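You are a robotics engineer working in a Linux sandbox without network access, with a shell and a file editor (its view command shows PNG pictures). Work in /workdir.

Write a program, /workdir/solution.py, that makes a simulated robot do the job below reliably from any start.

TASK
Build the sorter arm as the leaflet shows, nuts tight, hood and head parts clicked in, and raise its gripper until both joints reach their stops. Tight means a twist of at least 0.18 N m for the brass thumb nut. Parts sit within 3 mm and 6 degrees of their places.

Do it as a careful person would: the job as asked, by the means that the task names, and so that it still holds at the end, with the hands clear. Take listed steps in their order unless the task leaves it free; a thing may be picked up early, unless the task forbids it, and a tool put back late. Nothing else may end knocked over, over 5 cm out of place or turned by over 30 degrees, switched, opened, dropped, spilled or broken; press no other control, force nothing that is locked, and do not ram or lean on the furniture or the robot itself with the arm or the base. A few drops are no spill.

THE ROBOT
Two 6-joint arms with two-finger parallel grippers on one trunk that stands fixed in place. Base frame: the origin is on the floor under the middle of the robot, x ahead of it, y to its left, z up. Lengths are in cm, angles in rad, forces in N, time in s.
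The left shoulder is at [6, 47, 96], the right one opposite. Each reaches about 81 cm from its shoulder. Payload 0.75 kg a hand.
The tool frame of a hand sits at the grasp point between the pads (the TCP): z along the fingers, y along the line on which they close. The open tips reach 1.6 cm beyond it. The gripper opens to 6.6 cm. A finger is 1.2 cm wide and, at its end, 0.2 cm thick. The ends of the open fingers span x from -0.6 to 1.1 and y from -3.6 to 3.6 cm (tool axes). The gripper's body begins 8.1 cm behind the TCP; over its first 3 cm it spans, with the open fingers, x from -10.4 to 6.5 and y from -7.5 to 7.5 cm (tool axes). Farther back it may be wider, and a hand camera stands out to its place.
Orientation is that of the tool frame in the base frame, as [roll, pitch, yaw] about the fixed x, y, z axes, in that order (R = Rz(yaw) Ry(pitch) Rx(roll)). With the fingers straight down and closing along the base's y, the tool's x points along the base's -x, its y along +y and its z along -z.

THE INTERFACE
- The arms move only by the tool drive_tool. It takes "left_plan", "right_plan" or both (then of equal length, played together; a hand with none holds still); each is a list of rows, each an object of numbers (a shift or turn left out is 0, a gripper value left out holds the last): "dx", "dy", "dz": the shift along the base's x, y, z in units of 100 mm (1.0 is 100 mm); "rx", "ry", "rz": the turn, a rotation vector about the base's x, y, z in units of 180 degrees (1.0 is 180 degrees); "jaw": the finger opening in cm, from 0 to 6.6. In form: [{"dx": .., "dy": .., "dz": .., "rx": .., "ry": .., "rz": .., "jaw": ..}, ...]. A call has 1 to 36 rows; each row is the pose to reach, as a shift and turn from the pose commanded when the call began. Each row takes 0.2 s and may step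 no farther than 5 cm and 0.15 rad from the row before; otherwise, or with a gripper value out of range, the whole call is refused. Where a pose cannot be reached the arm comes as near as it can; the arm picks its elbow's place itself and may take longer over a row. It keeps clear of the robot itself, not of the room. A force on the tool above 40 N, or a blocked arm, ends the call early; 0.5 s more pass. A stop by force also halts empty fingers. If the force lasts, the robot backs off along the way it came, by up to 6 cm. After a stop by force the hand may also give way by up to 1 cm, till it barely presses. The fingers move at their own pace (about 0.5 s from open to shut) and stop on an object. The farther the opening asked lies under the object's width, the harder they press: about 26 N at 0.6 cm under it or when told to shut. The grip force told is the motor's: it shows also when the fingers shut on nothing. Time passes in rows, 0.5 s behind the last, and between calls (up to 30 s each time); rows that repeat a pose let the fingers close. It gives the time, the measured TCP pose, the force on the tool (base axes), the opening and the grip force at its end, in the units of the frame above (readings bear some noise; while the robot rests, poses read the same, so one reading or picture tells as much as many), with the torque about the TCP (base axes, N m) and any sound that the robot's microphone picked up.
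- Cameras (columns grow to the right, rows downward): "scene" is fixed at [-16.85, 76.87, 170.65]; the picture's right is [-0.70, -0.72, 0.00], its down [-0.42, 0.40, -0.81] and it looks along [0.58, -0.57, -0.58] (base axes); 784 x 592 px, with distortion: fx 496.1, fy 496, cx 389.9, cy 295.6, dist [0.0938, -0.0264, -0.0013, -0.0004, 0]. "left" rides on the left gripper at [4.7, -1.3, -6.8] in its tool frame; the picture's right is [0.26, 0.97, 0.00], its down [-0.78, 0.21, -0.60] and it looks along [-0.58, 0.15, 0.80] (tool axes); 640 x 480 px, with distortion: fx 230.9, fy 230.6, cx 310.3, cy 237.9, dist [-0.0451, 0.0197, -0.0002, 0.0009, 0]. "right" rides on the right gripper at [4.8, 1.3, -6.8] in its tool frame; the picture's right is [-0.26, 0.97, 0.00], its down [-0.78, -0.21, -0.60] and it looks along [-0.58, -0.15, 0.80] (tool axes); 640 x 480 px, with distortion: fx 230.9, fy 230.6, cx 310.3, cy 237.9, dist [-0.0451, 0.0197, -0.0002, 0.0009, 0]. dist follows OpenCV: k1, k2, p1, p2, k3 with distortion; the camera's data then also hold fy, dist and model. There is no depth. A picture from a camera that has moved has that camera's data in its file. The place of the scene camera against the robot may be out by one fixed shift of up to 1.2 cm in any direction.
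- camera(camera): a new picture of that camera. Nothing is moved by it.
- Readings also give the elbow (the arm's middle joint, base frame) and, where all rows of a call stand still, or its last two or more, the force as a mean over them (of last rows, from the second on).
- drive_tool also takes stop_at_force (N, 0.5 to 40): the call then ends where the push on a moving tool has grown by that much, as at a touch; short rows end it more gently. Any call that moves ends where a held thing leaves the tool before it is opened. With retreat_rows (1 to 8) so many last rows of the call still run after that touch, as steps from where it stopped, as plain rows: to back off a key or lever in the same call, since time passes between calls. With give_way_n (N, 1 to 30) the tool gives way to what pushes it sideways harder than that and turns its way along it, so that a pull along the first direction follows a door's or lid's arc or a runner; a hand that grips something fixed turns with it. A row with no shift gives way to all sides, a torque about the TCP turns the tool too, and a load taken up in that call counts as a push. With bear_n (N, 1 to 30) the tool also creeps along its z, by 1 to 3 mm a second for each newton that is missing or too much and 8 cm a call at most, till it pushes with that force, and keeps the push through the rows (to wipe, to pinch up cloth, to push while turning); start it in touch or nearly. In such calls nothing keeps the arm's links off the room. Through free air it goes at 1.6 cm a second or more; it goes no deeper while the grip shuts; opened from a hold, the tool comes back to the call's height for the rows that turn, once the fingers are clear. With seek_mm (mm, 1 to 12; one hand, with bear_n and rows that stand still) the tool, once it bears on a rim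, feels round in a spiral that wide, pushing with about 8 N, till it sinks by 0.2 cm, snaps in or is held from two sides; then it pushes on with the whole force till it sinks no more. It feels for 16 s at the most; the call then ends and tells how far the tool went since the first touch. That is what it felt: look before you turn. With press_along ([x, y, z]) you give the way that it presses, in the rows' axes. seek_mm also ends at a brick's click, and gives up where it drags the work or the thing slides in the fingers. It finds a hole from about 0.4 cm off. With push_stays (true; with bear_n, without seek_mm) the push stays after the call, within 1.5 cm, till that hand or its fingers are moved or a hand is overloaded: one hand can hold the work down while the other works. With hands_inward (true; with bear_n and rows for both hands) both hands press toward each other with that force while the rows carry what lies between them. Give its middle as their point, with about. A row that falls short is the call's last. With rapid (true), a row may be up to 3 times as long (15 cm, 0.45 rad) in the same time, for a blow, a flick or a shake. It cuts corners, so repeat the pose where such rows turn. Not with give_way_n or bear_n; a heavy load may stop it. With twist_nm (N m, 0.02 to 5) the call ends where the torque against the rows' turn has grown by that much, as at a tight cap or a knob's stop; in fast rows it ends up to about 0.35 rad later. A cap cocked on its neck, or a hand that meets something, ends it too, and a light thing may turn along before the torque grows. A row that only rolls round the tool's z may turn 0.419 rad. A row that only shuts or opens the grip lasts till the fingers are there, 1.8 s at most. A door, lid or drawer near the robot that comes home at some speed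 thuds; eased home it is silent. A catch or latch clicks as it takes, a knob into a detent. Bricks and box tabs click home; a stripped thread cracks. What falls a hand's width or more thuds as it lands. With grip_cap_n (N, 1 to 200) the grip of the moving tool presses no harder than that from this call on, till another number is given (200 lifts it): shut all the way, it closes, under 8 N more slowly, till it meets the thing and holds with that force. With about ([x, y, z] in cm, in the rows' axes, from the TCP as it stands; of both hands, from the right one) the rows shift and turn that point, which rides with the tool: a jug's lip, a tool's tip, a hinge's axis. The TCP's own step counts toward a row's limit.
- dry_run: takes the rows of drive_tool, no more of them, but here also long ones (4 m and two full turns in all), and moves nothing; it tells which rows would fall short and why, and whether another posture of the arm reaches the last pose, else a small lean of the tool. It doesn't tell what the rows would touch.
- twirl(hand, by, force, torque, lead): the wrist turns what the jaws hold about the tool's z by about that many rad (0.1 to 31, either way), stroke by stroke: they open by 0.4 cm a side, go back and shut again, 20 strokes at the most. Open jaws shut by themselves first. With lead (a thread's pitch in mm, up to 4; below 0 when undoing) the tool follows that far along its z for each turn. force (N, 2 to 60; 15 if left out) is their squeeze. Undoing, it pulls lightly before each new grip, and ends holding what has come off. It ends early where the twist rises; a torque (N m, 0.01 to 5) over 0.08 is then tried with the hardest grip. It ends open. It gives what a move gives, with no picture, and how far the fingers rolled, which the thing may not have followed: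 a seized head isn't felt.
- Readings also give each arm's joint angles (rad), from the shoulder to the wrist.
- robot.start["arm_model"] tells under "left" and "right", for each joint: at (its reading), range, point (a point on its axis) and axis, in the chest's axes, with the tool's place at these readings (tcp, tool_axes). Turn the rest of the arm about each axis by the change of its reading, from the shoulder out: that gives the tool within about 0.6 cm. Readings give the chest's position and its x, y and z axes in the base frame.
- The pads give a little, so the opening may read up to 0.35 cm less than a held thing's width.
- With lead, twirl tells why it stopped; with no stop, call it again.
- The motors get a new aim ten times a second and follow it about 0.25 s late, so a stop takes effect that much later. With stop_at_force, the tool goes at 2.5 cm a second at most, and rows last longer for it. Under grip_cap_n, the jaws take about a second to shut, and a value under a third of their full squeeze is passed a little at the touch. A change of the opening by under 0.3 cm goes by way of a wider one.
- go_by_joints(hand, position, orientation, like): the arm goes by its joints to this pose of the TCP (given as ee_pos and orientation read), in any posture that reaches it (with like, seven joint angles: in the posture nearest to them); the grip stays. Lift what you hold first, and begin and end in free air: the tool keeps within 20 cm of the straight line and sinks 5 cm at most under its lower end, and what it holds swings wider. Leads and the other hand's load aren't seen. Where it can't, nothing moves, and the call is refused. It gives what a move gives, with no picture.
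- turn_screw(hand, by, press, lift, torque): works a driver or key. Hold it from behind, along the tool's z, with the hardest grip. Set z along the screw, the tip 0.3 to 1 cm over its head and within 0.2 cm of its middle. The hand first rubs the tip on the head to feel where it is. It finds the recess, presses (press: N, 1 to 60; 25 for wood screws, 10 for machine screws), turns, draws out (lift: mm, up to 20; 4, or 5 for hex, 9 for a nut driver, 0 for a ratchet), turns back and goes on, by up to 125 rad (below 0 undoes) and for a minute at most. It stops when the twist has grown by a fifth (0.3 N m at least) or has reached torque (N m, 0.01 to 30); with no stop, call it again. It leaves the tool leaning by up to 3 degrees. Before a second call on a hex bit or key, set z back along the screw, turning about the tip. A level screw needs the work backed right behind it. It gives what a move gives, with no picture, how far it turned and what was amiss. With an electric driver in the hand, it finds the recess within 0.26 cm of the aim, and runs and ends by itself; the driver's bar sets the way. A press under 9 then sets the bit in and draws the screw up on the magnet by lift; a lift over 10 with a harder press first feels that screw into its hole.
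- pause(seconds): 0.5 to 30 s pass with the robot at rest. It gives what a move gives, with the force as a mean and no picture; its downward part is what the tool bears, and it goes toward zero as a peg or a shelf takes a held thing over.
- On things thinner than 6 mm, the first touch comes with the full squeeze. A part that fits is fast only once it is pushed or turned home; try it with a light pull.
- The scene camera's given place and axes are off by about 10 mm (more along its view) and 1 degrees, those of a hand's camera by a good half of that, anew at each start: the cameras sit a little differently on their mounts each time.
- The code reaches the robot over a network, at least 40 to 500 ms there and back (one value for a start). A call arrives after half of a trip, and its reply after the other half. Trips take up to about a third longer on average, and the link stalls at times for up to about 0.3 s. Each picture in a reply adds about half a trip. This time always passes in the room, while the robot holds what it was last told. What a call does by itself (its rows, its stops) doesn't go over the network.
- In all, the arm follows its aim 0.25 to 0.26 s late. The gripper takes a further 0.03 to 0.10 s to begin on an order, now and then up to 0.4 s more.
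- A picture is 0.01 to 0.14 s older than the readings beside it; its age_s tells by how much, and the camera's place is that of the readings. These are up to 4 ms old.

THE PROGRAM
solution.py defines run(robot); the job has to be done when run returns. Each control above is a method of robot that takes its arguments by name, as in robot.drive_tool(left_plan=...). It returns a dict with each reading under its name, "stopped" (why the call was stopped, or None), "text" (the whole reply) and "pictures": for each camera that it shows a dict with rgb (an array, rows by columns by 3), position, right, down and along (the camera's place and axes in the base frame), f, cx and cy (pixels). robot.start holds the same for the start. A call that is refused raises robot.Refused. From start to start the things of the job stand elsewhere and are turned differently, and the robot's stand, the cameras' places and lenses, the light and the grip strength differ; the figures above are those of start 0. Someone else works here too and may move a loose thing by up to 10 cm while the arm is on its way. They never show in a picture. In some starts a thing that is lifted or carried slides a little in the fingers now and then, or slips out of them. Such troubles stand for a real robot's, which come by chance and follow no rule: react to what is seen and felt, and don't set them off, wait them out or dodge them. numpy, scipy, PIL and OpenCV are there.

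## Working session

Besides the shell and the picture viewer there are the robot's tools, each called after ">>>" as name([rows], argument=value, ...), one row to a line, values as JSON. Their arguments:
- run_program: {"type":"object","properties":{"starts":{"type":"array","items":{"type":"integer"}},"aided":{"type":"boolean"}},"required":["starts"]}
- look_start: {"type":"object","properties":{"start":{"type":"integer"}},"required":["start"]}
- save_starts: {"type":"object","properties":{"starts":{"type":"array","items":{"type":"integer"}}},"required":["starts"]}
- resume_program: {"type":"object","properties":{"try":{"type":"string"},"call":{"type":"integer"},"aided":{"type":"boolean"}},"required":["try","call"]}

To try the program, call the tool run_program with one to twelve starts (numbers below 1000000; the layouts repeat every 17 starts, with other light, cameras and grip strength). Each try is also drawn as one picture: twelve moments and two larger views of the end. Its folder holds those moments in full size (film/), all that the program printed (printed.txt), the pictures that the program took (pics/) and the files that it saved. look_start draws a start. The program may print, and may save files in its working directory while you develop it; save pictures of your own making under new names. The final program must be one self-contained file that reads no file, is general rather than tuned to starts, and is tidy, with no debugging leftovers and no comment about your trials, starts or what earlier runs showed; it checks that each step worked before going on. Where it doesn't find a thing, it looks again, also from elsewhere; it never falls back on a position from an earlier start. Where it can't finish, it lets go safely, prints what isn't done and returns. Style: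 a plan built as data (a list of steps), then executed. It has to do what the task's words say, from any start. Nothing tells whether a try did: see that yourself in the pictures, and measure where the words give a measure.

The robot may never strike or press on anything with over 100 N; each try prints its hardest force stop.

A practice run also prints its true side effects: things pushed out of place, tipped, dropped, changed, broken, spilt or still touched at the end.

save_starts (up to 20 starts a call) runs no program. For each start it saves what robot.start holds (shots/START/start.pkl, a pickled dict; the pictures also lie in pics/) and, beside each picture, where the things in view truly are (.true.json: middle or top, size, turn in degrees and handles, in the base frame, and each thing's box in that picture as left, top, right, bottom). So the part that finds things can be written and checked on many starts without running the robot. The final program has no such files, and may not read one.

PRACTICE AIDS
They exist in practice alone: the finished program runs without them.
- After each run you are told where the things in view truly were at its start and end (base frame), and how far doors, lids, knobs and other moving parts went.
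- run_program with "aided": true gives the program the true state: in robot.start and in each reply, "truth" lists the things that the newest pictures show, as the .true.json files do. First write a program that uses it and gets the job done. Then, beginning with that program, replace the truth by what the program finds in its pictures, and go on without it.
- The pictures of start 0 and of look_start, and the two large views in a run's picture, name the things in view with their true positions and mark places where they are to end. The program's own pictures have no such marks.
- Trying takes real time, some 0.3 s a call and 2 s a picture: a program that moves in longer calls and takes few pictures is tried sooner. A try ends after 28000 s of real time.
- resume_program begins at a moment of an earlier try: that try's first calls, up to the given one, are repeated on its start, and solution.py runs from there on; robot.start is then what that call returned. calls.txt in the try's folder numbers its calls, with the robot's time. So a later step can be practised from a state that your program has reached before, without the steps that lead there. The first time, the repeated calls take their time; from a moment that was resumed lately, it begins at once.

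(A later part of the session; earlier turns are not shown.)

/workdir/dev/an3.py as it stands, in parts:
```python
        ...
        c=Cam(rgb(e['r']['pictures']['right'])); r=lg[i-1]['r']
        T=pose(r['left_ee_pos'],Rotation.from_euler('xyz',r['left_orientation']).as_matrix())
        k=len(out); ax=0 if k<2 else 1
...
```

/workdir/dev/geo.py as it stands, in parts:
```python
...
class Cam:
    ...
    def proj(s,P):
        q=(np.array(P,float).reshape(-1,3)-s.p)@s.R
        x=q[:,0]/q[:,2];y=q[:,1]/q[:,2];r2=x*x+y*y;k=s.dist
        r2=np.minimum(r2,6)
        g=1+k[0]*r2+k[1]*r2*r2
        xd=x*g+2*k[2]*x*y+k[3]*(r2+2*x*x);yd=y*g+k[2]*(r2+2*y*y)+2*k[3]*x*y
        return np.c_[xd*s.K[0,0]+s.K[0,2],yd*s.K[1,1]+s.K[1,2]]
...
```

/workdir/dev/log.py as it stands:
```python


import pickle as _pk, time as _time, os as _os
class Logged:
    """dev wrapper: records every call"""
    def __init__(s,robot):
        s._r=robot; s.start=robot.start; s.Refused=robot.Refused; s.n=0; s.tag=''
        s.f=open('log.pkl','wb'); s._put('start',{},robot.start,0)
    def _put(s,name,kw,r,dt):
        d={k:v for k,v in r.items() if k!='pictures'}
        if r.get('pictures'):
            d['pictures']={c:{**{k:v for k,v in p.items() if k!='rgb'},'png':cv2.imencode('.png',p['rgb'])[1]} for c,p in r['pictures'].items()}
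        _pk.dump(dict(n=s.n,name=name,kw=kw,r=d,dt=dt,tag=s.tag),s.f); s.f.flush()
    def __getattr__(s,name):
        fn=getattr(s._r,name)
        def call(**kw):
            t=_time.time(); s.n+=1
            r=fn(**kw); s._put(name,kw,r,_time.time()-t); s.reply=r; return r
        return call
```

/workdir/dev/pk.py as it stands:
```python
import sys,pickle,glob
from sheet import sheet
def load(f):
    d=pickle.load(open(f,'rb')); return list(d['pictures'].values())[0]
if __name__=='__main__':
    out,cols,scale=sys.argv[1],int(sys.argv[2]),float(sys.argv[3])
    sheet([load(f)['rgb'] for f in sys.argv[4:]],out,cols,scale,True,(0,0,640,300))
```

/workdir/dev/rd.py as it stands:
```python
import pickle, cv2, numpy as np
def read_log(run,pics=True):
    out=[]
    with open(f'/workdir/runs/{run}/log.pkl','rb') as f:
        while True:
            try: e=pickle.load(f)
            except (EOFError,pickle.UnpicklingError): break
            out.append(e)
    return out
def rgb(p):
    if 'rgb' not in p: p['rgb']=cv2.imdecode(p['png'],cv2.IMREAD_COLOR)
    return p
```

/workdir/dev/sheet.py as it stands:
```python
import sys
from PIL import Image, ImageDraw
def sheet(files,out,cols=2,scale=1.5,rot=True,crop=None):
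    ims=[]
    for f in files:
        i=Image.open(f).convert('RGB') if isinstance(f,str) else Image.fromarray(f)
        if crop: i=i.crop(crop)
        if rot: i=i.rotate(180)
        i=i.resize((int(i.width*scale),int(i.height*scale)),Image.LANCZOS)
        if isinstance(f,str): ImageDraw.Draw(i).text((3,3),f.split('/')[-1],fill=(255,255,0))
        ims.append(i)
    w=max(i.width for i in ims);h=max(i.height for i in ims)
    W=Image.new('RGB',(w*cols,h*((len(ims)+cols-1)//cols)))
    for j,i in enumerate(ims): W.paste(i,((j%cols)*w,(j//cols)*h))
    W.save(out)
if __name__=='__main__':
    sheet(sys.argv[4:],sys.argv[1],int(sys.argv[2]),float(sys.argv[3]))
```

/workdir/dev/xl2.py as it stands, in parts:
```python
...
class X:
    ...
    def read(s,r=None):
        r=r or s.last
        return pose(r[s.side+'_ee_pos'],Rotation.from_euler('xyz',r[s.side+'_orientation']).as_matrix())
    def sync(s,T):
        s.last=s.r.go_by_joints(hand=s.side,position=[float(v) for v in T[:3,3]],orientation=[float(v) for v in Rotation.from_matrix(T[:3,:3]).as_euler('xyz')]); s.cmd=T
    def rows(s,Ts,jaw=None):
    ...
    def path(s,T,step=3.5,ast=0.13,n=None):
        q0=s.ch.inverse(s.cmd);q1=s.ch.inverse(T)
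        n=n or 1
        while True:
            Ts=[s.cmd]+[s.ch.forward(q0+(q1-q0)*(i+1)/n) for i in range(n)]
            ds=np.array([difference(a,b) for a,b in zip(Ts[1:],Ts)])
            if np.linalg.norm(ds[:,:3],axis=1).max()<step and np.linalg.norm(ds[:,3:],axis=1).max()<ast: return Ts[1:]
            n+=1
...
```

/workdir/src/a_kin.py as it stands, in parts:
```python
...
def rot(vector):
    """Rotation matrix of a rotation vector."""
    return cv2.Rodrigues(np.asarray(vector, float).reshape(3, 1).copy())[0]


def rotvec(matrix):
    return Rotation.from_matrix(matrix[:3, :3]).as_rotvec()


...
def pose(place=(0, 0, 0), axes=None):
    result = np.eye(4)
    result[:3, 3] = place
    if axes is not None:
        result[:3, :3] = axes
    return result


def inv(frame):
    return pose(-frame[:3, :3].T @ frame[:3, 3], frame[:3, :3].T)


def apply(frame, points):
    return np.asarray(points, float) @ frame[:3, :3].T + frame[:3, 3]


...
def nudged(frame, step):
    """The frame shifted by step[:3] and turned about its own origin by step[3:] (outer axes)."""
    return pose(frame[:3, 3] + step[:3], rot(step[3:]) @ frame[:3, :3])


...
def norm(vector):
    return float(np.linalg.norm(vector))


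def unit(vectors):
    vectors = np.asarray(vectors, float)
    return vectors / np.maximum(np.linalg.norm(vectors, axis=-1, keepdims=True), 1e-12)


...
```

```bash
cd /workdir/dev; python3 ba0.py | paste - - -
```

```text
0.37604817541505	[-0.27907402 -0.34735975  1.52733751 -0.00323479  0.02962921  0.0249279 ]	1.0149591391647768
studNL [-13.93  -4.77  10.66] 1.4	postNLtop [-14.    -4.85   9.3 ] 1.1	studNR [-3.49 -4.66 10.15] 1.4
studFL [-14.09   6.92  10.51] 2.0	studFR [-3.51  7.1  10.2 ] 1.4	wingNL [-14.72  -6.88   6.72] 2.2
wingNLin [-14.78  -3.53   6.75] 4.7	wingNR [-2.68 -6.75  6.66] 2.4	wingNRin [-3.37 -3.52  4.8 ] 13.0
wingFL [-15.05   8.91   6.71] 21.8	wingFLin [-14.87   5.69   6.84] 1.2	wingFR [-2.7   9.33  6.64] 1.8
plateFL [-13.3    5.64   6.72] 0.9	boardNL [-18.32  -9.03   1.66] 1.0	boardNLb [-18.1   -9.24   0.63] 0.0
boardFL [-18.43   9.03   1.54] 1.9	boardNR [18.18 -8.96  1.54] 2.2	boardNRb [ 1.858e+01 -8.850e+00  1.000e-02] 0.3
boardFR [18.57  8.96  1.66] 1.3	padFL [-0.83 -3.98  2.06] 2.8	padFR [ 5.72 -3.86  1.9 ] 4.8
padNR [ 5.66 -7.96  1.71] 1.4	padNL [-0.99 -7.97  1.79] 2.6	pinNL [-0.16 -7.07  2.79] 2.5
pinFR [ 4.98 -4.64  2.74] 1.6	batFL [ 8.1  -3.85  2.18] 1.3	batFR [15.84 -3.85  2.21] 3.6
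batNR [15.75 -7.94  2.24] 2.5	batNL [ 8.08 -7.97  2.19] 2.1	turNL [-14.05  -2.17   3.23] 3.4
turFL [-16.73   2.43   3.65] 1.6	turNLL [-16.54  -2.29   3.49] 4.0	turFR [-14.14   2.57   3.14] 2.3
crNLo [-11.77  -6.49   7.71] 4.6	crNRo [-5.7  -6.4   7.71] 1.2	crNLi [-11.9   -2.06   7.93] 4.2
p1FL [9.79 3.02 9.49] 1.2	p1FR [11.98  2.91  9.37] 1.5	p1NR [11.8  -0.76  9.38] 1.0
p1NL [ 9.73 -0.64  9.47] 2.5	p2FL [12.55  2.8   9.44] 1.9	p2FR [14.55  2.77  9.27] 2.5
p2NR [14.41 -0.56  9.14] 1.6	p2NL [12.46 -0.46  9.31] 0.1	p3FL [15.05  3.19  9.13] 1.1
p3FR [18.36  3.14  9.  ] 1.3	p3NR [18.08 -1.04  9.18] 1.4	p3NL [14.9  -0.78  8.82] 2.1
headNL [ 7.18 -0.97  8.8 ] 0.5		
```

```bash
cd /workdir
cat > src/b_solid.py <<'E'


# ---------------------------------------------------------------- solids made of convex pieces

NOTHING, METAL, WOOD, ORANGE, BRASS, BLACK, WHITE, BLUE, GREEN, YELLOW, RED, GLASS, FINGER, HOLE = range(14)


def box(material, x, y, z, rounding=0.0):
    """A piece is (material, one end's outline, the other end's outline, smooth sides, edge radius)."""
    (x0, x1), (y0, y1), (z0, z1) = [(min(a) + rounding, max(a) - rounding) for a in (x, y, z)]
    outline = [(x0, y0), (x1, y0), (x1, y1), (x0, y1)]
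    return material, np.array([(*p, z0) for p in outline]), np.array([(*p, z1) for p in outline]), False, rounding


def slab(material, outline, axis, span, smooth=False):
    """A convex outline in the two other axes, drawn out along one axis."""
    ends = [np.insert(np.array(outline, float), axis, level, axis=1) for level in span]
    return material, ends[0], ends[1], smooth, 0.0


def rod(material, start, end, radius, end_radius=None, sides=16):
    start, end = np.array(start, float), np.array(end, float)
    along = unit(end - start)
    first = unit(np.cross(along, (0, 1, 0) if abs(along[1]) < 0.9 else (1, 0, 0)))
    angles = np.arange(sides)[:, None] * 2 * math.pi / sides
    ring = (np.cos(angles) * first + np.sin(angles) * np.cross(along, first)) / math.cos(math.pi / sides) ** 0.67
    return material, start + radius * ring, end + (radius if end_radius is None else end_radius) * ring, True, 0.0


def peg(material, x, y, z, radius, top_radius=None, sides=16):
    return rod(material, (x, y, z[0]), (x, y, z[1]), radius, top_radius, sides)


def moved(frame, pieces):
    return [(m, apply(frame, a), apply(frame, b), smooth, r) for m, a, b, smooth, r in pieces]


class Solid:
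    def __init__(self, pieces):
        self.pieces = pieces
        corners, normals, anchors, edges, starts, grown = [], [], [], [], [], []
        for index, (_, a, b, smooth, rounding) in enumerate(pieces):
            n, v, f = len(a), len(corners), len(normals)
            middle = (a.mean(0) + b.mean(0)) / 2
            sides = np.cross(np.roll(b, -1, 0) - a, b - np.roll(a, -1, 0))
            caps = [np.cross(e - e.mean(0), np.roll(e, -1, 0) - e.mean(0)).sum(0) for e in (a, b)]
            points = np.r_[a, a[:1], b[:1]]
            outward = unit(np.r_[sides, caps])
            outward *= np.sign(((points - middle) * outward).sum(1))[:, None]
            starts.append(f)
            corners += [*a, *b]
            normals += list(outward)
            anchors += list(points)
            grown += [rounding] * (n + 2)
            for i in range(n):
                j = (i + 1) % n
                edges += [(v + i, v + j, f + i, f + n, index, 0), (v + n + i, v + n + j, f + i, f + n + 1, index, 0),
                          (v + j, v + n + j, f + i, f + j, index, smooth or rounding > 0)]
        self.corners, self.normals, self.edges = np.array(corners), np.array(normals), np.array(edges, int)
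        self.offsets = (self.normals * anchors).sum(1) + grown
        self.starts = np.array(starts)
        self.counts = np.diff(np.r_[self.starts, len(normals)])
        self.materials = np.array([p[0] for p in pieces])
        self.rounding = np.array([p[4] for p in pieces])
        clouds = [np.r_[p[1], p[2]] for p in pieces]
        self.middles = np.array([(c.min(0) + c.max(0)) / 2 for c in clouds])
        self.radii = np.array([np.linalg.norm(c - m, axis=1).max() for c, m in zip(clouds, self.middles)]) + 2 * self.rounding
        self.low, self.high = self.corners.min(0) - self.rounding.max(), self.corners.max(0) + self.rounding.max()

    def planes(self, index):
        span = slice(self.starts[index], self.starts[index] + self.counts[index])
        return self.normals[span], self.offsets[span]

    def cast(self, origin, rays):
        """Distance along each unit ray to the first piece that it meets, and that piece (-1: none)."""
        depth, piece = np.full(len(rays), np.inf), np.full(len(rays), -1)
        to = self.middles - origin
        along = rays @ to.T
        near = (to * to).sum(1) - along * np.abs(along) < self.radii ** 2
        for index in np.flatnonzero(near.any(0)):
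            chosen = np.flatnonzero(near[:, index])
            normals, offsets = self.planes(index)
            rate = normals @ rays[chosen].T
            reach = (offsets - normals @ origin)[:, None] / np.where(rate == 0, 1e-12, rate)
            enter = np.where(rate < 0, reach, 0).max(0)
            hit = (enter < np.where(rate >= 0, reach, np.inf).min(0)) & (enter < depth[chosen])
            depth[chosen[hit]], piece[chosen[hit]] = enter[hit], index
        return depth, piece

    def distance(self, points, within=3.0):
        """How far each point lies outside the solid (a lower bound, at most within)."""
        result = np.full(len(points), float(within))
        close = np.flatnonzero(((points > self.low - within) & (points < self.high + within)).all(1))
        if len(close):
            points = points[close]
            square = (points ** 2).sum(1)[:, None] - 2 * points @ self.middles.T + (self.middles ** 2).sum(1)
            near = square < (self.radii + within) ** 2
            for index in np.flatnonzero(near.any(0)):
                chosen = np.flatnonzero(near[:, index])
                normals, offsets = self.planes(index)
                gap = (normals @ points[chosen].T - offsets[:, None]).max(0)
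                result[close[chosen]] = np.minimum(result[close[chosen]], gap)
        return result

    def outline_points(self, spacing):
        """Points along all edges, for clearance checks."""
        a, b = self.corners[self.edges[:, 0]], self.corners[self.edges[:, 1]]
        counts = np.ceil(np.linalg.norm(b - a, axis=1) / spacing).astype(int) + 1
        points = np.concatenate([np.linspace(p, q, n) for p, q, n in zip(a, b, counts)])
        return points[np.unique(np.round(points / (0.6 * spacing)), axis=0, return_index=True)[1]]


def cast_all(things, rays):
    """things: (solid, pose in the camera's frame). Gives depth, material and the number of the thing."""
    depth, material, which = np.full(len(rays), np.inf), np.zeros(len(rays), int), np.full(len(rays), -1)
    for number, (solid, frame) in enumerate(things):
        reach, piece = solid.cast(inv(frame)[:3, 3], rays @ frame[:3, :3])
        nearer = reach < depth
        depth[nearer], material[nearer], which[nearer] = reach[nearer], solid.materials[piece[nearer]], number
    return depth, material, which
E
cd dev; cat > zoom.py <<'E'
import sys; sys.path.insert(0,'../src')
from a_kin import *
from geo import *
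from pk import load
from sheet import sheet
cams=pickle.load(open('cams005.pkl','rb'))
def rect(c,T,half,n=470):
    a=np.array(T)-c.p;d=np.linalg.norm(a);a/=d
    r=unit(np.cross(a,[0,0,1]));dn=np.cross(a,r)
    u,v=np.meshgrid(np.linspace(-half,half,n),np.linspace(-half,half,n))
    uv=c.proj(np.array(T)+u.reshape(-1,1)*r+v.reshape(-1,1)*dn).reshape(n,n,2).astype('f4')
    return cv2.remap(c.rgb,uv[...,0],uv[...,1],cv2.INTER_CUBIC)
ims=[]
for i,T,h in [(8,(-8.75,-4.5,7.5),6),(5,(-9.5,-4.5,7.5),5),(4,(-14,-4.7,9),3),(4,(-15.4,0,3),3.5),(18,(2.4,-6,2),4),(19,(12,-6,2),4.6),(14,(12,1,9),3.5),(13,(14,1,9),4.6)]:
    c=Cam(load(f'../runs/005_start16/b{i:02d}.pkl'));c.p=cams[i][:3,3];c.R=cams[i][:3,:3]
    ims.append(rect(c,T,h))
sheet(ims,'../v/a.png',4,1,False)
E
python3 zoom.py
```

```text
(no output)
```

View /workdir/v/a.png

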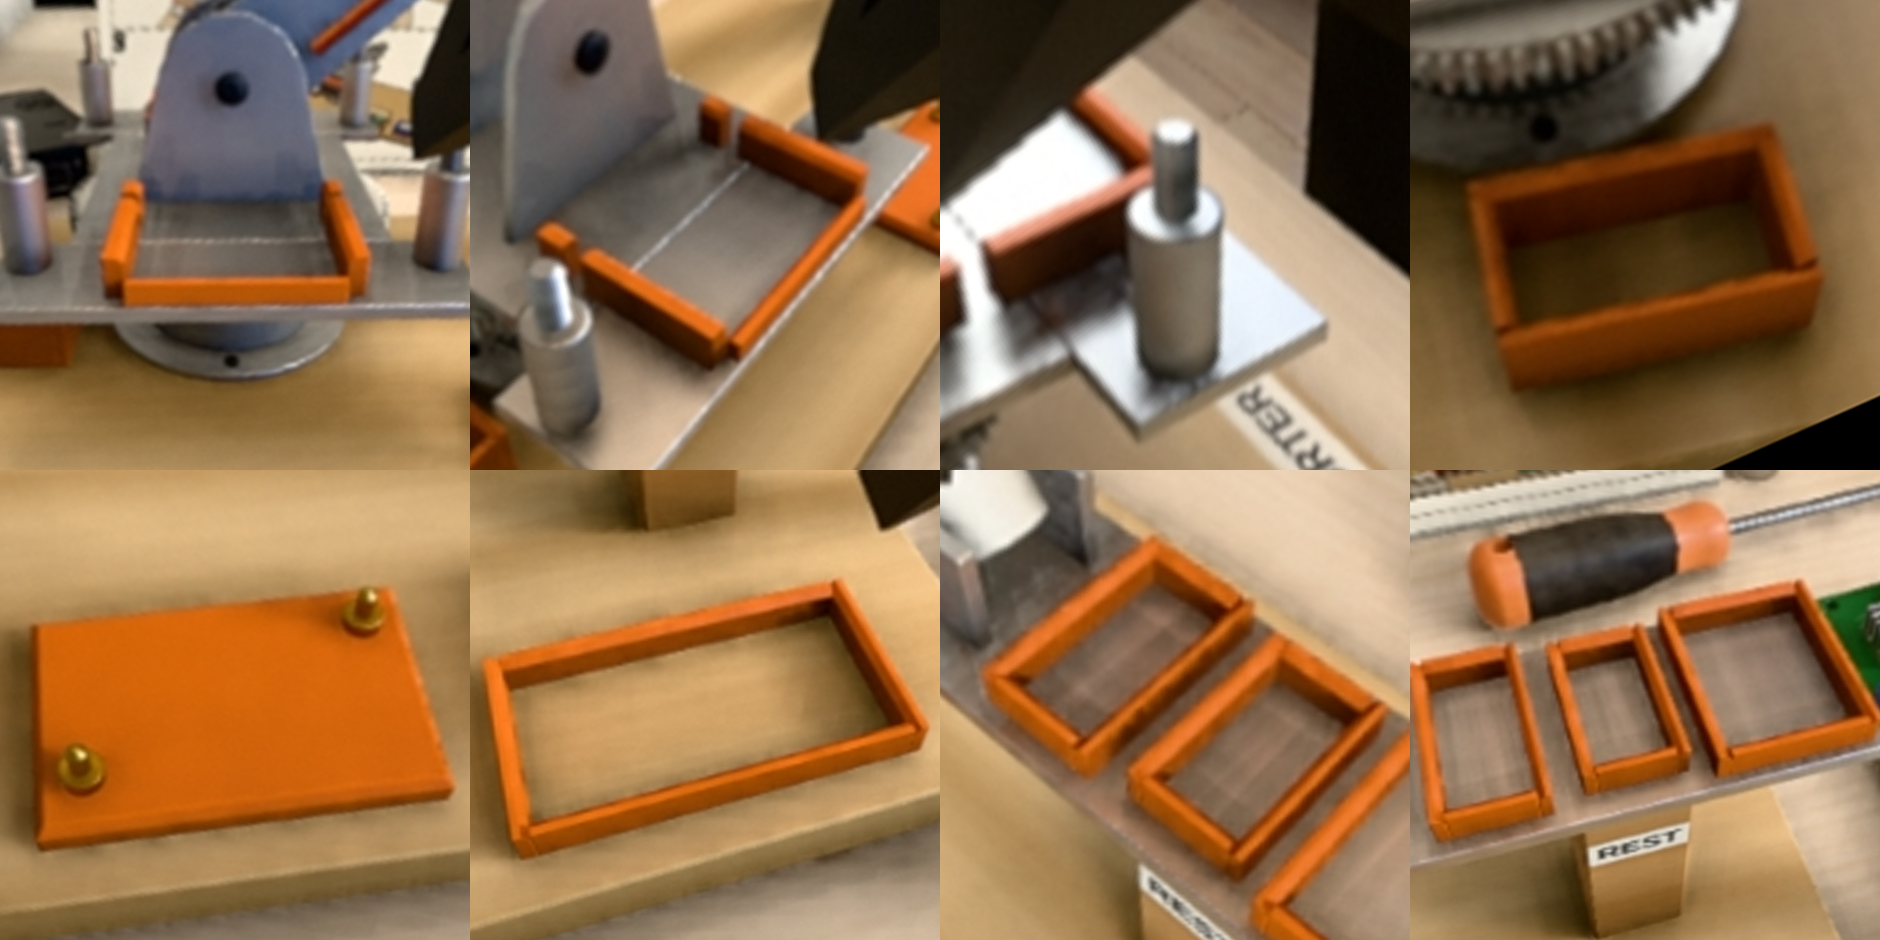

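```bash
cd /workdir; cat > src/d_vision.py <<'E'


# ---------------------------------------------------------------- pictures and model fitting

def ramp(value, zero, one):
    return np.clip((value - zero) / (one - zero), 0, 1)


# How much a colour looks like a material, from warm = log(R/G), sunny = log(G/B) and light (1: the desk's brightness).
LOOKS = {
    ORANGE: lambda warm, sunny, light: ramp(warm, 0.22, 0.50) * ramp(sunny, 0.25, 0.70),
    BRASS: lambda warm, sunny, light: ramp(sunny, 0.70, 1.35) * ramp(warm, 0.60, 0.42) * ramp(warm, -0.45, -0.20),
    YELLOW: lambda warm, sunny, light: ramp(sunny, 0.55, 1.20) * ramp(warm, 0.50, 0.32) * ramp(warm, -0.45, -0.20),
    RED: lambda warm, sunny, light: ramp(warm, 0.35, 0.80) * ramp(sunny, 0.90, 0.50),
    BLUE: lambda warm, sunny, light: ramp(sunny, -0.30, -0.65) * ramp(warm, 0.0, -0.20),
    GREEN: lambda warm, sunny, light: ramp(warm, -0.25, -0.65) * ramp(sunny, -0.15, 0.15),
    BLACK: lambda warm, sunny, light: ramp(light, 0.48, 0.24) * ramp(np.hypot(warm, sunny), 0.95, 0.65),
    WHITE: lambda warm, sunny, light: ramp(light, 0.40, 0.65) * ramp(np.hypot(warm, sunny), 0.45, 0.25),
    GLASS: lambda warm, sunny, light: ramp(warm, -0.03, -0.10) * ramp(light, 0.2, 0.3) * ramp(np.hypot(warm, sunny), 0.75, 0.55),
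}


class Picture:
    """Geometry works in the camera's frame and in ideal picture coordinates (x/z, y/z)."""

    def __init__(self, data, tint):
        self.rgb = cv2.GaussianBlur(data['rgb'].astype(np.float32), (0, 0), 0.6)
        self.focal = float(data['f'])
        self.matrix = np.array([[data['f'], 0, data['cx']], [0, data.get('fy', data['f']), data['cy']], [0, 0, 1.0]])
        self.distortion = np.array(data.get('dist', np.zeros(5)), float)
        self.size = np.array(self.rgb.shape[1::-1])
        red, green, blue = np.moveaxis(np.log(self.rgb + 8), 2, 0)
        bright = self.rgb.max(2)
        self.colours = red - green - tint[0], green - blue - tint[1], bright / np.percentile(bright[::4, ::4], 85)
        self.maps = {}

    def looks(self, material):
        if material not in self.maps:
            self.maps[material] = LOOKS[material](*self.colours).astype(np.float32)
        return self.maps[material]

    def pixels(self, ideal):
        x, y = ideal[..., 0], ideal[..., 1]
        k1, k2, p1, p2, k3 = self.distortion
        r2 = np.minimum(x * x + y * y, 5.0)
        gain = 1 + r2 * (k1 + r2 * (k2 + r2 * k3))
        x, y = x * gain + 2 * p1 * x * y + p2 * (r2 + 2 * x * x), y * gain + p1 * (r2 + 2 * y * y) + 2 * p2 * x * y
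        return np.stack([x * self.matrix[0, 0] + self.matrix[0, 2], y * self.matrix[1, 1] + self.matrix[1, 2]], -1)

    def rays(self, pixels):
        ideal = cv2.undistortPoints(np.asarray(pixels, float).reshape(-1, 1, 2), self.matrix, self.distortion)
        return rays_of(ideal.reshape(-1, 2))

    def shows(self, points, margin=4):
        at = self.pixels(ideal_of(points))
        return (points[:, 2] > 1) & ((at >= margin) & (at <= self.size - 1 - margin)).all(1)


def ideal_of(points):
    return points[:, :2] / np.maximum(points[:, 2:], 1e-3)


def rays_of(ideal):
    return unit(np.c_[ideal, np.ones(len(ideal))])


def sample(image, pixels):
    pixels = pixels.astype(np.float32)
    return cv2.remap(image, pixels[..., 0], pixels[..., 1], cv2.INTER_LINEAR, borderMode=cv2.BORDER_REPLICATE)


class Outline:
    """Points on the visible edges of a posed solid, with the material on either side of each."""

    def __init__(self, picture, solid, frame, others=(), spacing=3.0):
        edges = solid.edges
        a, b = solid.corners[edges[:, 0]], solid.corners[edges[:, 1]]
        eye = inv(frame)[:3, 3]
        first, second = [((eye - a) * solid.normals[edges[:, k]]).sum(1) > 0 for k in (2, 3)]
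        a, b = apply(frame, a), apply(frame, b)
        rounding = solid.rounding[edges[:, 4]]
        usable = np.where((edges[:, 5] > 0) | (rounding > 0), first != second, first | second)
        counts = np.linalg.norm(ideal_of(a) - ideal_of(b), axis=1) * picture.focal / spacing
        counts = np.minimum(counts + (np.arange(len(counts)) * 0.618) % 1, 90).astype(int) * usable
        edge = np.repeat(np.arange(len(edges)), counts)
        share = (np.arange(len(edge)) - (np.cumsum(counts) - counts)[edge] + 0.5) / counts[edge]
        points = a[edge] + (b - a)[edge] * share[:, None]
        side = unit(np.cross(points, (b - a)[edge]))
        outward = (solid.normals[edges[edge, 2]] + solid.normals[edges[edge, 3]]) @ frame[:3, :3].T
        side *= np.where((side * outward).sum(1) < 0, -1, 1)[:, None]
        points += side * rounding[edge, None]
        keep = np.flatnonzero(picture.shows(points))
        ideal, normal = ideal_of(points[keep]), unit(side[keep, :2])
        step = normal * 1.3 / picture.focal
        depth, material, which = (v.reshape(3, -1) for v in cast_all(
            [(solid, frame), *others], rays_of(np.r_[ideal, ideal - step, ideal + step])))
        limit = np.linalg.norm(points[keep], axis=1) - 0.08 - 2 * rounding[edge[keep]]
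        covered = ((which[1:] > 0) & (depth[1:] < limit - 0.3)).any(0) | (material[1:] == FINGER).any(0) & (solid.materials[0] != FINGER)
        good = (depth[0] > limit) & ~covered & (material[1] != material[2])
        keep = keep[good]
        self.edge, self.share, self.normal = edge[keep], share[keep], normal[good]
        self.points = apply(inv(frame), points[keep])
        self.inner, self.outer = (np.where(m == FINGER, BLACK, m) for m in material[1:, good])
        self.telling = np.isin(self.inner, list(LOOKS)).astype(int) + np.isin(self.outer, list(LOOKS))

    def contrast(self, picture, pixels):
        """Inner material's look minus outer material's look at rows of pixels, a row for each point."""
        result = np.zeros(pixels.shape[:2], np.float32)
        for material in set(self.inner) | set(self.outer):
            if material in LOOKS:
                sign = (self.inner == material).astype(int) - (self.outer == material)
                rows = np.flatnonzero(sign)
                if len(rows):
                    result[rows] += sign[rows, None] * sample(picture.looks(material), pixels[rows])
        return result / np.maximum(self.telling, 1)[:, None]

    def measure(self, picture, frame, reach):
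        """Offset (px) along each normal of the edge in the picture, and how good a match that edge is."""
        ideal = ideal_of(apply(frame, self.points))
        steps = np.arange(-reach - 2, reach + 3)
        pixels = picture.pixels(ideal[:, None] + self.normal[:, None] * steps[:, None] / picture.focal)
        colour = sample(picture.rgb, pixels)
        slope = np.linalg.norm(colour[:, 2:] - colour[:, :-2], axis=2)
        before, here, after = slope[:, :-2], slope[:, 1:-1], slope[:, 2:]
        contrast = self.contrast(picture, pixels)
        match = np.clip(1.5 * (contrast[:, :-4] - contrast[:, 4:]), 0, 1)
        match[self.telling == 0] = 0.25 if reach <= 3 else 0
        quality = match * ramp(here, 6, 24) * ((here >= before) & (here > after))
        best = (quality * np.exp(-0.7 * (steps[2:-2] / reach) ** 2)).argmax(1)
        rows = np.arange(len(best))
        before, here, after = before[rows, best], here[rows, best], after[rows, best]
        fraction = np.clip(0.5 * (after - before) / np.maximum(2 * here - before - after, 1e-3), -0.5, 0.5)
        return best - reach + fraction, quality[rows, best]

    def best_shift(self, picture, frame, reach, step=2):
        """The shift in the picture (px) at which the materials match best, and the mean match there."""
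        axis = np.arange(-reach, reach + 1, step)
        shifts = np.stack(np.meshgrid(axis, axis), -1).reshape(-1, 2)
        ideal = ideal_of(apply(frame, self.points))
        sides = [self.contrast(picture, picture.pixels(ideal + self.normal * k / picture.focal)[:, None] + shifts) for k in (-2, 2)]
        score = (sides[0] - sides[1]).sum(0) / max(np.count_nonzero(self.telling), 1)
        best = (score * (1 - 0.1 * (shifts ** 2).sum(1) / reach ** 2)).argmax()
        return shifts[best], float(score[best])


class Fit:
    """Fits a solid's pose in the camera's frame. The pose may leave the guess by a step (shift, turn) taken
    in the frame hinge, with the given standard deviations."""

    def __init__(self, picture, solid, guess, hinge, spread, others=(), search=0, reaches=(6, 4, 3, 2), spacing=3.0):
        self.guess, self.hinge, self.step = guess, hinge, np.zeros(6)
        self.prior = np.diag(1 / np.array(spread, float) ** 2)
        self.frame, self.information = guess, self.prior
        self.count = self.found = self.score = 0
        if search:
            outline = Outline(picture, solid, guess, others, 1.5 * spacing)
            if np.count_nonzero(outline.telling) < 8:
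                return
            shift, _ = outline.best_shift(picture, guess, search, 2 if search <= 24 else 3)
            self.solve(picture, outline, outline.normal @ shift, 0.2 * (outline.telling > 0), 20.0)
        for reach in reaches:
            self.outline = outline = Outline(picture, solid, self.frame, others, spacing)
            if len(outline.points) < 6:
                return
            offset, quality = outline.measure(picture, self.frame, reach)
            self.agree = (np.abs(self.solve(picture, outline, offset, quality, 0.3 * reach)) < 1.1) * ramp(quality, 0.05, 0.4)
        telling = outline.telling > 0
        self.count, self.found = np.count_nonzero(telling), float(self.agree[telling].sum())
        self.score = self.found / max(self.count, 1)

    def solve(self, picture, outline, offset, weight, tolerance):
        target = (ideal_of(apply(self.frame, outline.points)) * outline.normal).sum(1) * picture.focal + offset
        axes = self.hinge[:3, :3]
        for turn in range(5):
            points = apply(self.frame, outline.points)
            along = (ideal_of(points) * outline.normal).sum(1)
            error = target - along * picture.focal
            rate = np.c_[outline.normal, -along] * (picture.focal / points[:, 2:])
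            arm = points - apply(self.hinge, self.step[:3])
            slopes = np.c_[rate @ axes, np.cross(arm, rate) @ axes]
            weighted = slopes.T * (0.6 * weight / (1 + (error / (tolerance * max(1, 3 - turn))) ** 2) ** 2)
            self.information = weighted @ slopes + self.prior
            change = np.linalg.solve(self.information, weighted @ error - self.prior @ self.step)
            self.step = np.r_[self.step[:3] + change[:3], rotvec(rot(change[3:]) @ rot(self.step[3:]))]
            self.frame = self.hinge @ pose(self.step[:3], rot(self.step[3:])) @ inv(self.hinge) @ self.guess
        return error - slopes @ change

    def doubt(self, point):
        """Standard deviation, along the hinge's axes, of a point given in the camera's frame."""
        arm = apply(inv(self.hinge), point) - self.step[:3]
        slopes = np.c_[np.eye(3), np.cross(np.eye(3), arm).T]
        return np.sqrt(np.diag(slopes @ np.linalg.inv(self.information) @ slopes.T))
E
cat > dev/lib.py <<'E'
import sys,pickle,glob,time,json
sys.path.insert(0,'/workdir/dev')
def _load(*names):
    for n in names:
        f=glob.glob(f'/workdir/src/{n}_*.py')[0]
        exec(compile(open(f).read(),f,'exec'),globals())
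import os
_load(*[n for n in os.environ.get('MODS','abcdefgh') if glob.glob(f'/workdir/src/{n}_*.py')])
from rd import read_log, rgb as withrgb
from sheet import sheet
from plot import panel, grid
np.set_printoptions(precision=2,suppress=True,linewidth=200)
def campose(p):
    u,_,vt=np.linalg.svd(np.array([p['right'],p['down'],p['along']],float).T); return pose(p['position'],u@vt)
def toolpose(r,side): return pose(r[side+'_ee_pos'],Rotation.from_euler('xyz',r[side+'_orientation']).as_matrix())
def overlay(pic,items,k=3,crop=None,pad=25,size=None,raw=None,turn=True):
    """items: (points in the camera frame, colours)"""
    im=np.clip(pic.rgb if raw is None else raw,0,255).astype('u1')
    px=[pic.pixels(ideal_of(p)) for p,c in items]
    if crop is None: crop=(0,0,640,480)
    elif isinstance(crop,str):
        a=px[0] if len(px[0]) else np.array([[320,200]]); lo=a.min(0)-pad;hi=a.max(0)+pad
        if size: m=(lo+hi)/2;h=(hi-lo).max()/2;lo=m-h;hi=m+h
        crop=(*lo,*hi)
    if size: k=size/(crop[2]-crop[0])
    M=np.array([[k,0,-k*crop[0]],[0,k,-k*crop[1]]],float)
    im=cv2.warpAffine(im,M,(int(round((crop[2]-crop[0])*k)),int(round((crop[3]-crop[1])*k))),flags=cv2.INTER_CUBIC)
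    for a,(p,c) in zip(px,items):
        c=np.broadcast_to(c,(len(a),3))
        for q,cc in zip(a,c): cv2.circle(im,(int((q[0]-crop[0])*k*16),int((q[1]-crop[1])*k*16)),int(16*(1.0 if k<3 else 1.3)),tuple(int(v) for v in cc),-1,cv2.LINE_AA,4)
    return im[::-1,::-1].copy() if turn else im
def fitdots(f):
    if not hasattr(f,'agree') or len(f.agree)!=len(f.outline.points): return (np.zeros((0,3)),(0,0,0))
    return (apply(f.frame,f.outline.points),np.where((f.agree>0.2)[:,None],(0,255,0),np.where((f.outline.telling>0)[:,None],(255,0,255),(0,200,255))))
def label(im,t):
    for i,s in enumerate(t.split('\n')):
        cv2.putText(im,s,(3,13+14*i),0,0.45,(0,0,0),3);cv2.putText(im,s,(3,13+14*i),0,0.45,(255,255,0),1)
    return im
def bundle(make,par,free,views,iters=6,reaches=None,psig=0.5,verbose=True):
    """views: dicts pic, frame (solid in the camera), others(callable or list), sig; fits the free parameters and all the frames"""
    names=list(free); p0=np.array([par[n] for n in names])
    for it in range(iters):
        reach=(reaches or [4,4,3,3,2,2,2,2,2,2])[it]
        S=Solid(make(par)); dC=[]
        for n in names:
            q=dict(par);q[n]+=1e-3; dC.append((np.concatenate([np.r_[p[1],p[2]] for p in make(q)])-S.corners)/1e-3)
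        dC=np.array(dC); K=len(names); A=np.eye(K)/psig**2; b=(p0-np.array([par[n] for n in names]))/psig**2; back=[]; rs=[]
        for v in views:
            pic=v['pic']; o=Outline(pic,S,v['frame'],v.get('others',()),2.5)
            if len(o.points)<10: back.append(None); continue
            off,q=o.measure(pic,v['frame'],reach)
            if 'mask' in v: q=q*v['mask'](o)
            P=apply(v['frame'],o.points); al=(ideal_of(P)*o.normal).sum(1); rate=np.c_[o.normal,-al]*(pic.focal/P[:,2:])
            c=P.mean(0); Jv=np.c_[rate,np.cross(P-c,rate)]; e=S.edges[o.edge]
            dP=dC[:,e[:,0]]*(1-o.share)[:,None]+dC[:,e[:,1]]*o.share[:,None]
            Jp=np.einsum('knj,nj->nk',dP,rate@v['frame'][:3,:3])
            w=q/(1+(off/(0.4*reach))**2)**2; rs.append(off[q>0.3])
            H=(Jv.T*w)@Jv+np.diag(1/np.array(v.get('sig',[1,1,1,.1,.1,.1]))**2); B=(Jv.T*w)@Jp; g=(Jv.T*w)@off; Hi=np.linalg.inv(H)
            A+=(Jp.T*w)@Jp-B.T@Hi@B; b+=(Jp.T*w)@off-B.T@Hi@g; back.append((Hi,B,g,c))
        d=np.linalg.solve(A,b)
        for n,x in zip(names,d): par[n]+=x
        for v,k in zip(views,back):
            if k is None: continue
            s=k[0]@(k[2]-k[1]@d); v['frame']=nudged(pose(k[3]),s)@pose(-k[3])@v['frame']
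        if verbose: print('it',it,'median |r|',np.median(abs(np.concatenate(rs))).round(3),len(np.concatenate(rs)))
    sd=np.sqrt(np.diag(np.linalg.inv(A)))
    print('  '.join(f'{n}={par[n]:.2f}'+(f'(~{s:.2f})' if s>0.03 else '') for n,s in zip(names,sd)))
    return par
E
cd dev; cat > fing0.py <<'E'
from lib import *
lg=read_log('007_start16')
P=[(e['tag'],withrgb(list(e['r']['pictures'].values())[0]),lg[i-1]['r']) for i,e in enumerate(lg) if e['name']=='camera']
ims=[]
for i,side in((0,'left'),(4,'left'),(1,'right'),(5,'right')):
    t,p,r=P[i]; M=inv(toolpose(r,side))@campose(p); print(t,side,M[:3,3],M[:3,:3].round(3).tolist(),r[side+'_finger_gap'])
    im=((p['rgb']/255.)**0.5*255).astype('u1')
    ims.append(cv2.resize(im[150:],None,fx=1.5,fy=1.5,interpolation=cv2.INTER_CUBIC))
sheet(ims,'../v/a.png',2,1,False)
E
python3 fing0.py
```

```text
jaw6.6 left [ 4.69 -1.28 -6.79] [[0.257, -0.776, -0.576], [0.966, 0.206, 0.154], [-0.001, -0.597, 0.803]] 6.58
jaw3.5 left [ 4.68 -1.28 -6.82] [[0.257, -0.776, -0.577], [0.966, 0.206, 0.154], [-0.001, -0.597, 0.802]] 3.48
jaw6.6 right [ 4.72  1.34 -6.73] [[-0.256, -0.776, -0.576], [0.967, -0.206, -0.152], [-0.001, -0.596, 0.803]] 6.59
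jaw3.5 right [ 4.73  1.35 -6.72] [[-0.256, -0.775, -0.578], [0.967, -0.206, -0.152], [-0.001, -0.598, 0.802]] 3.5
```

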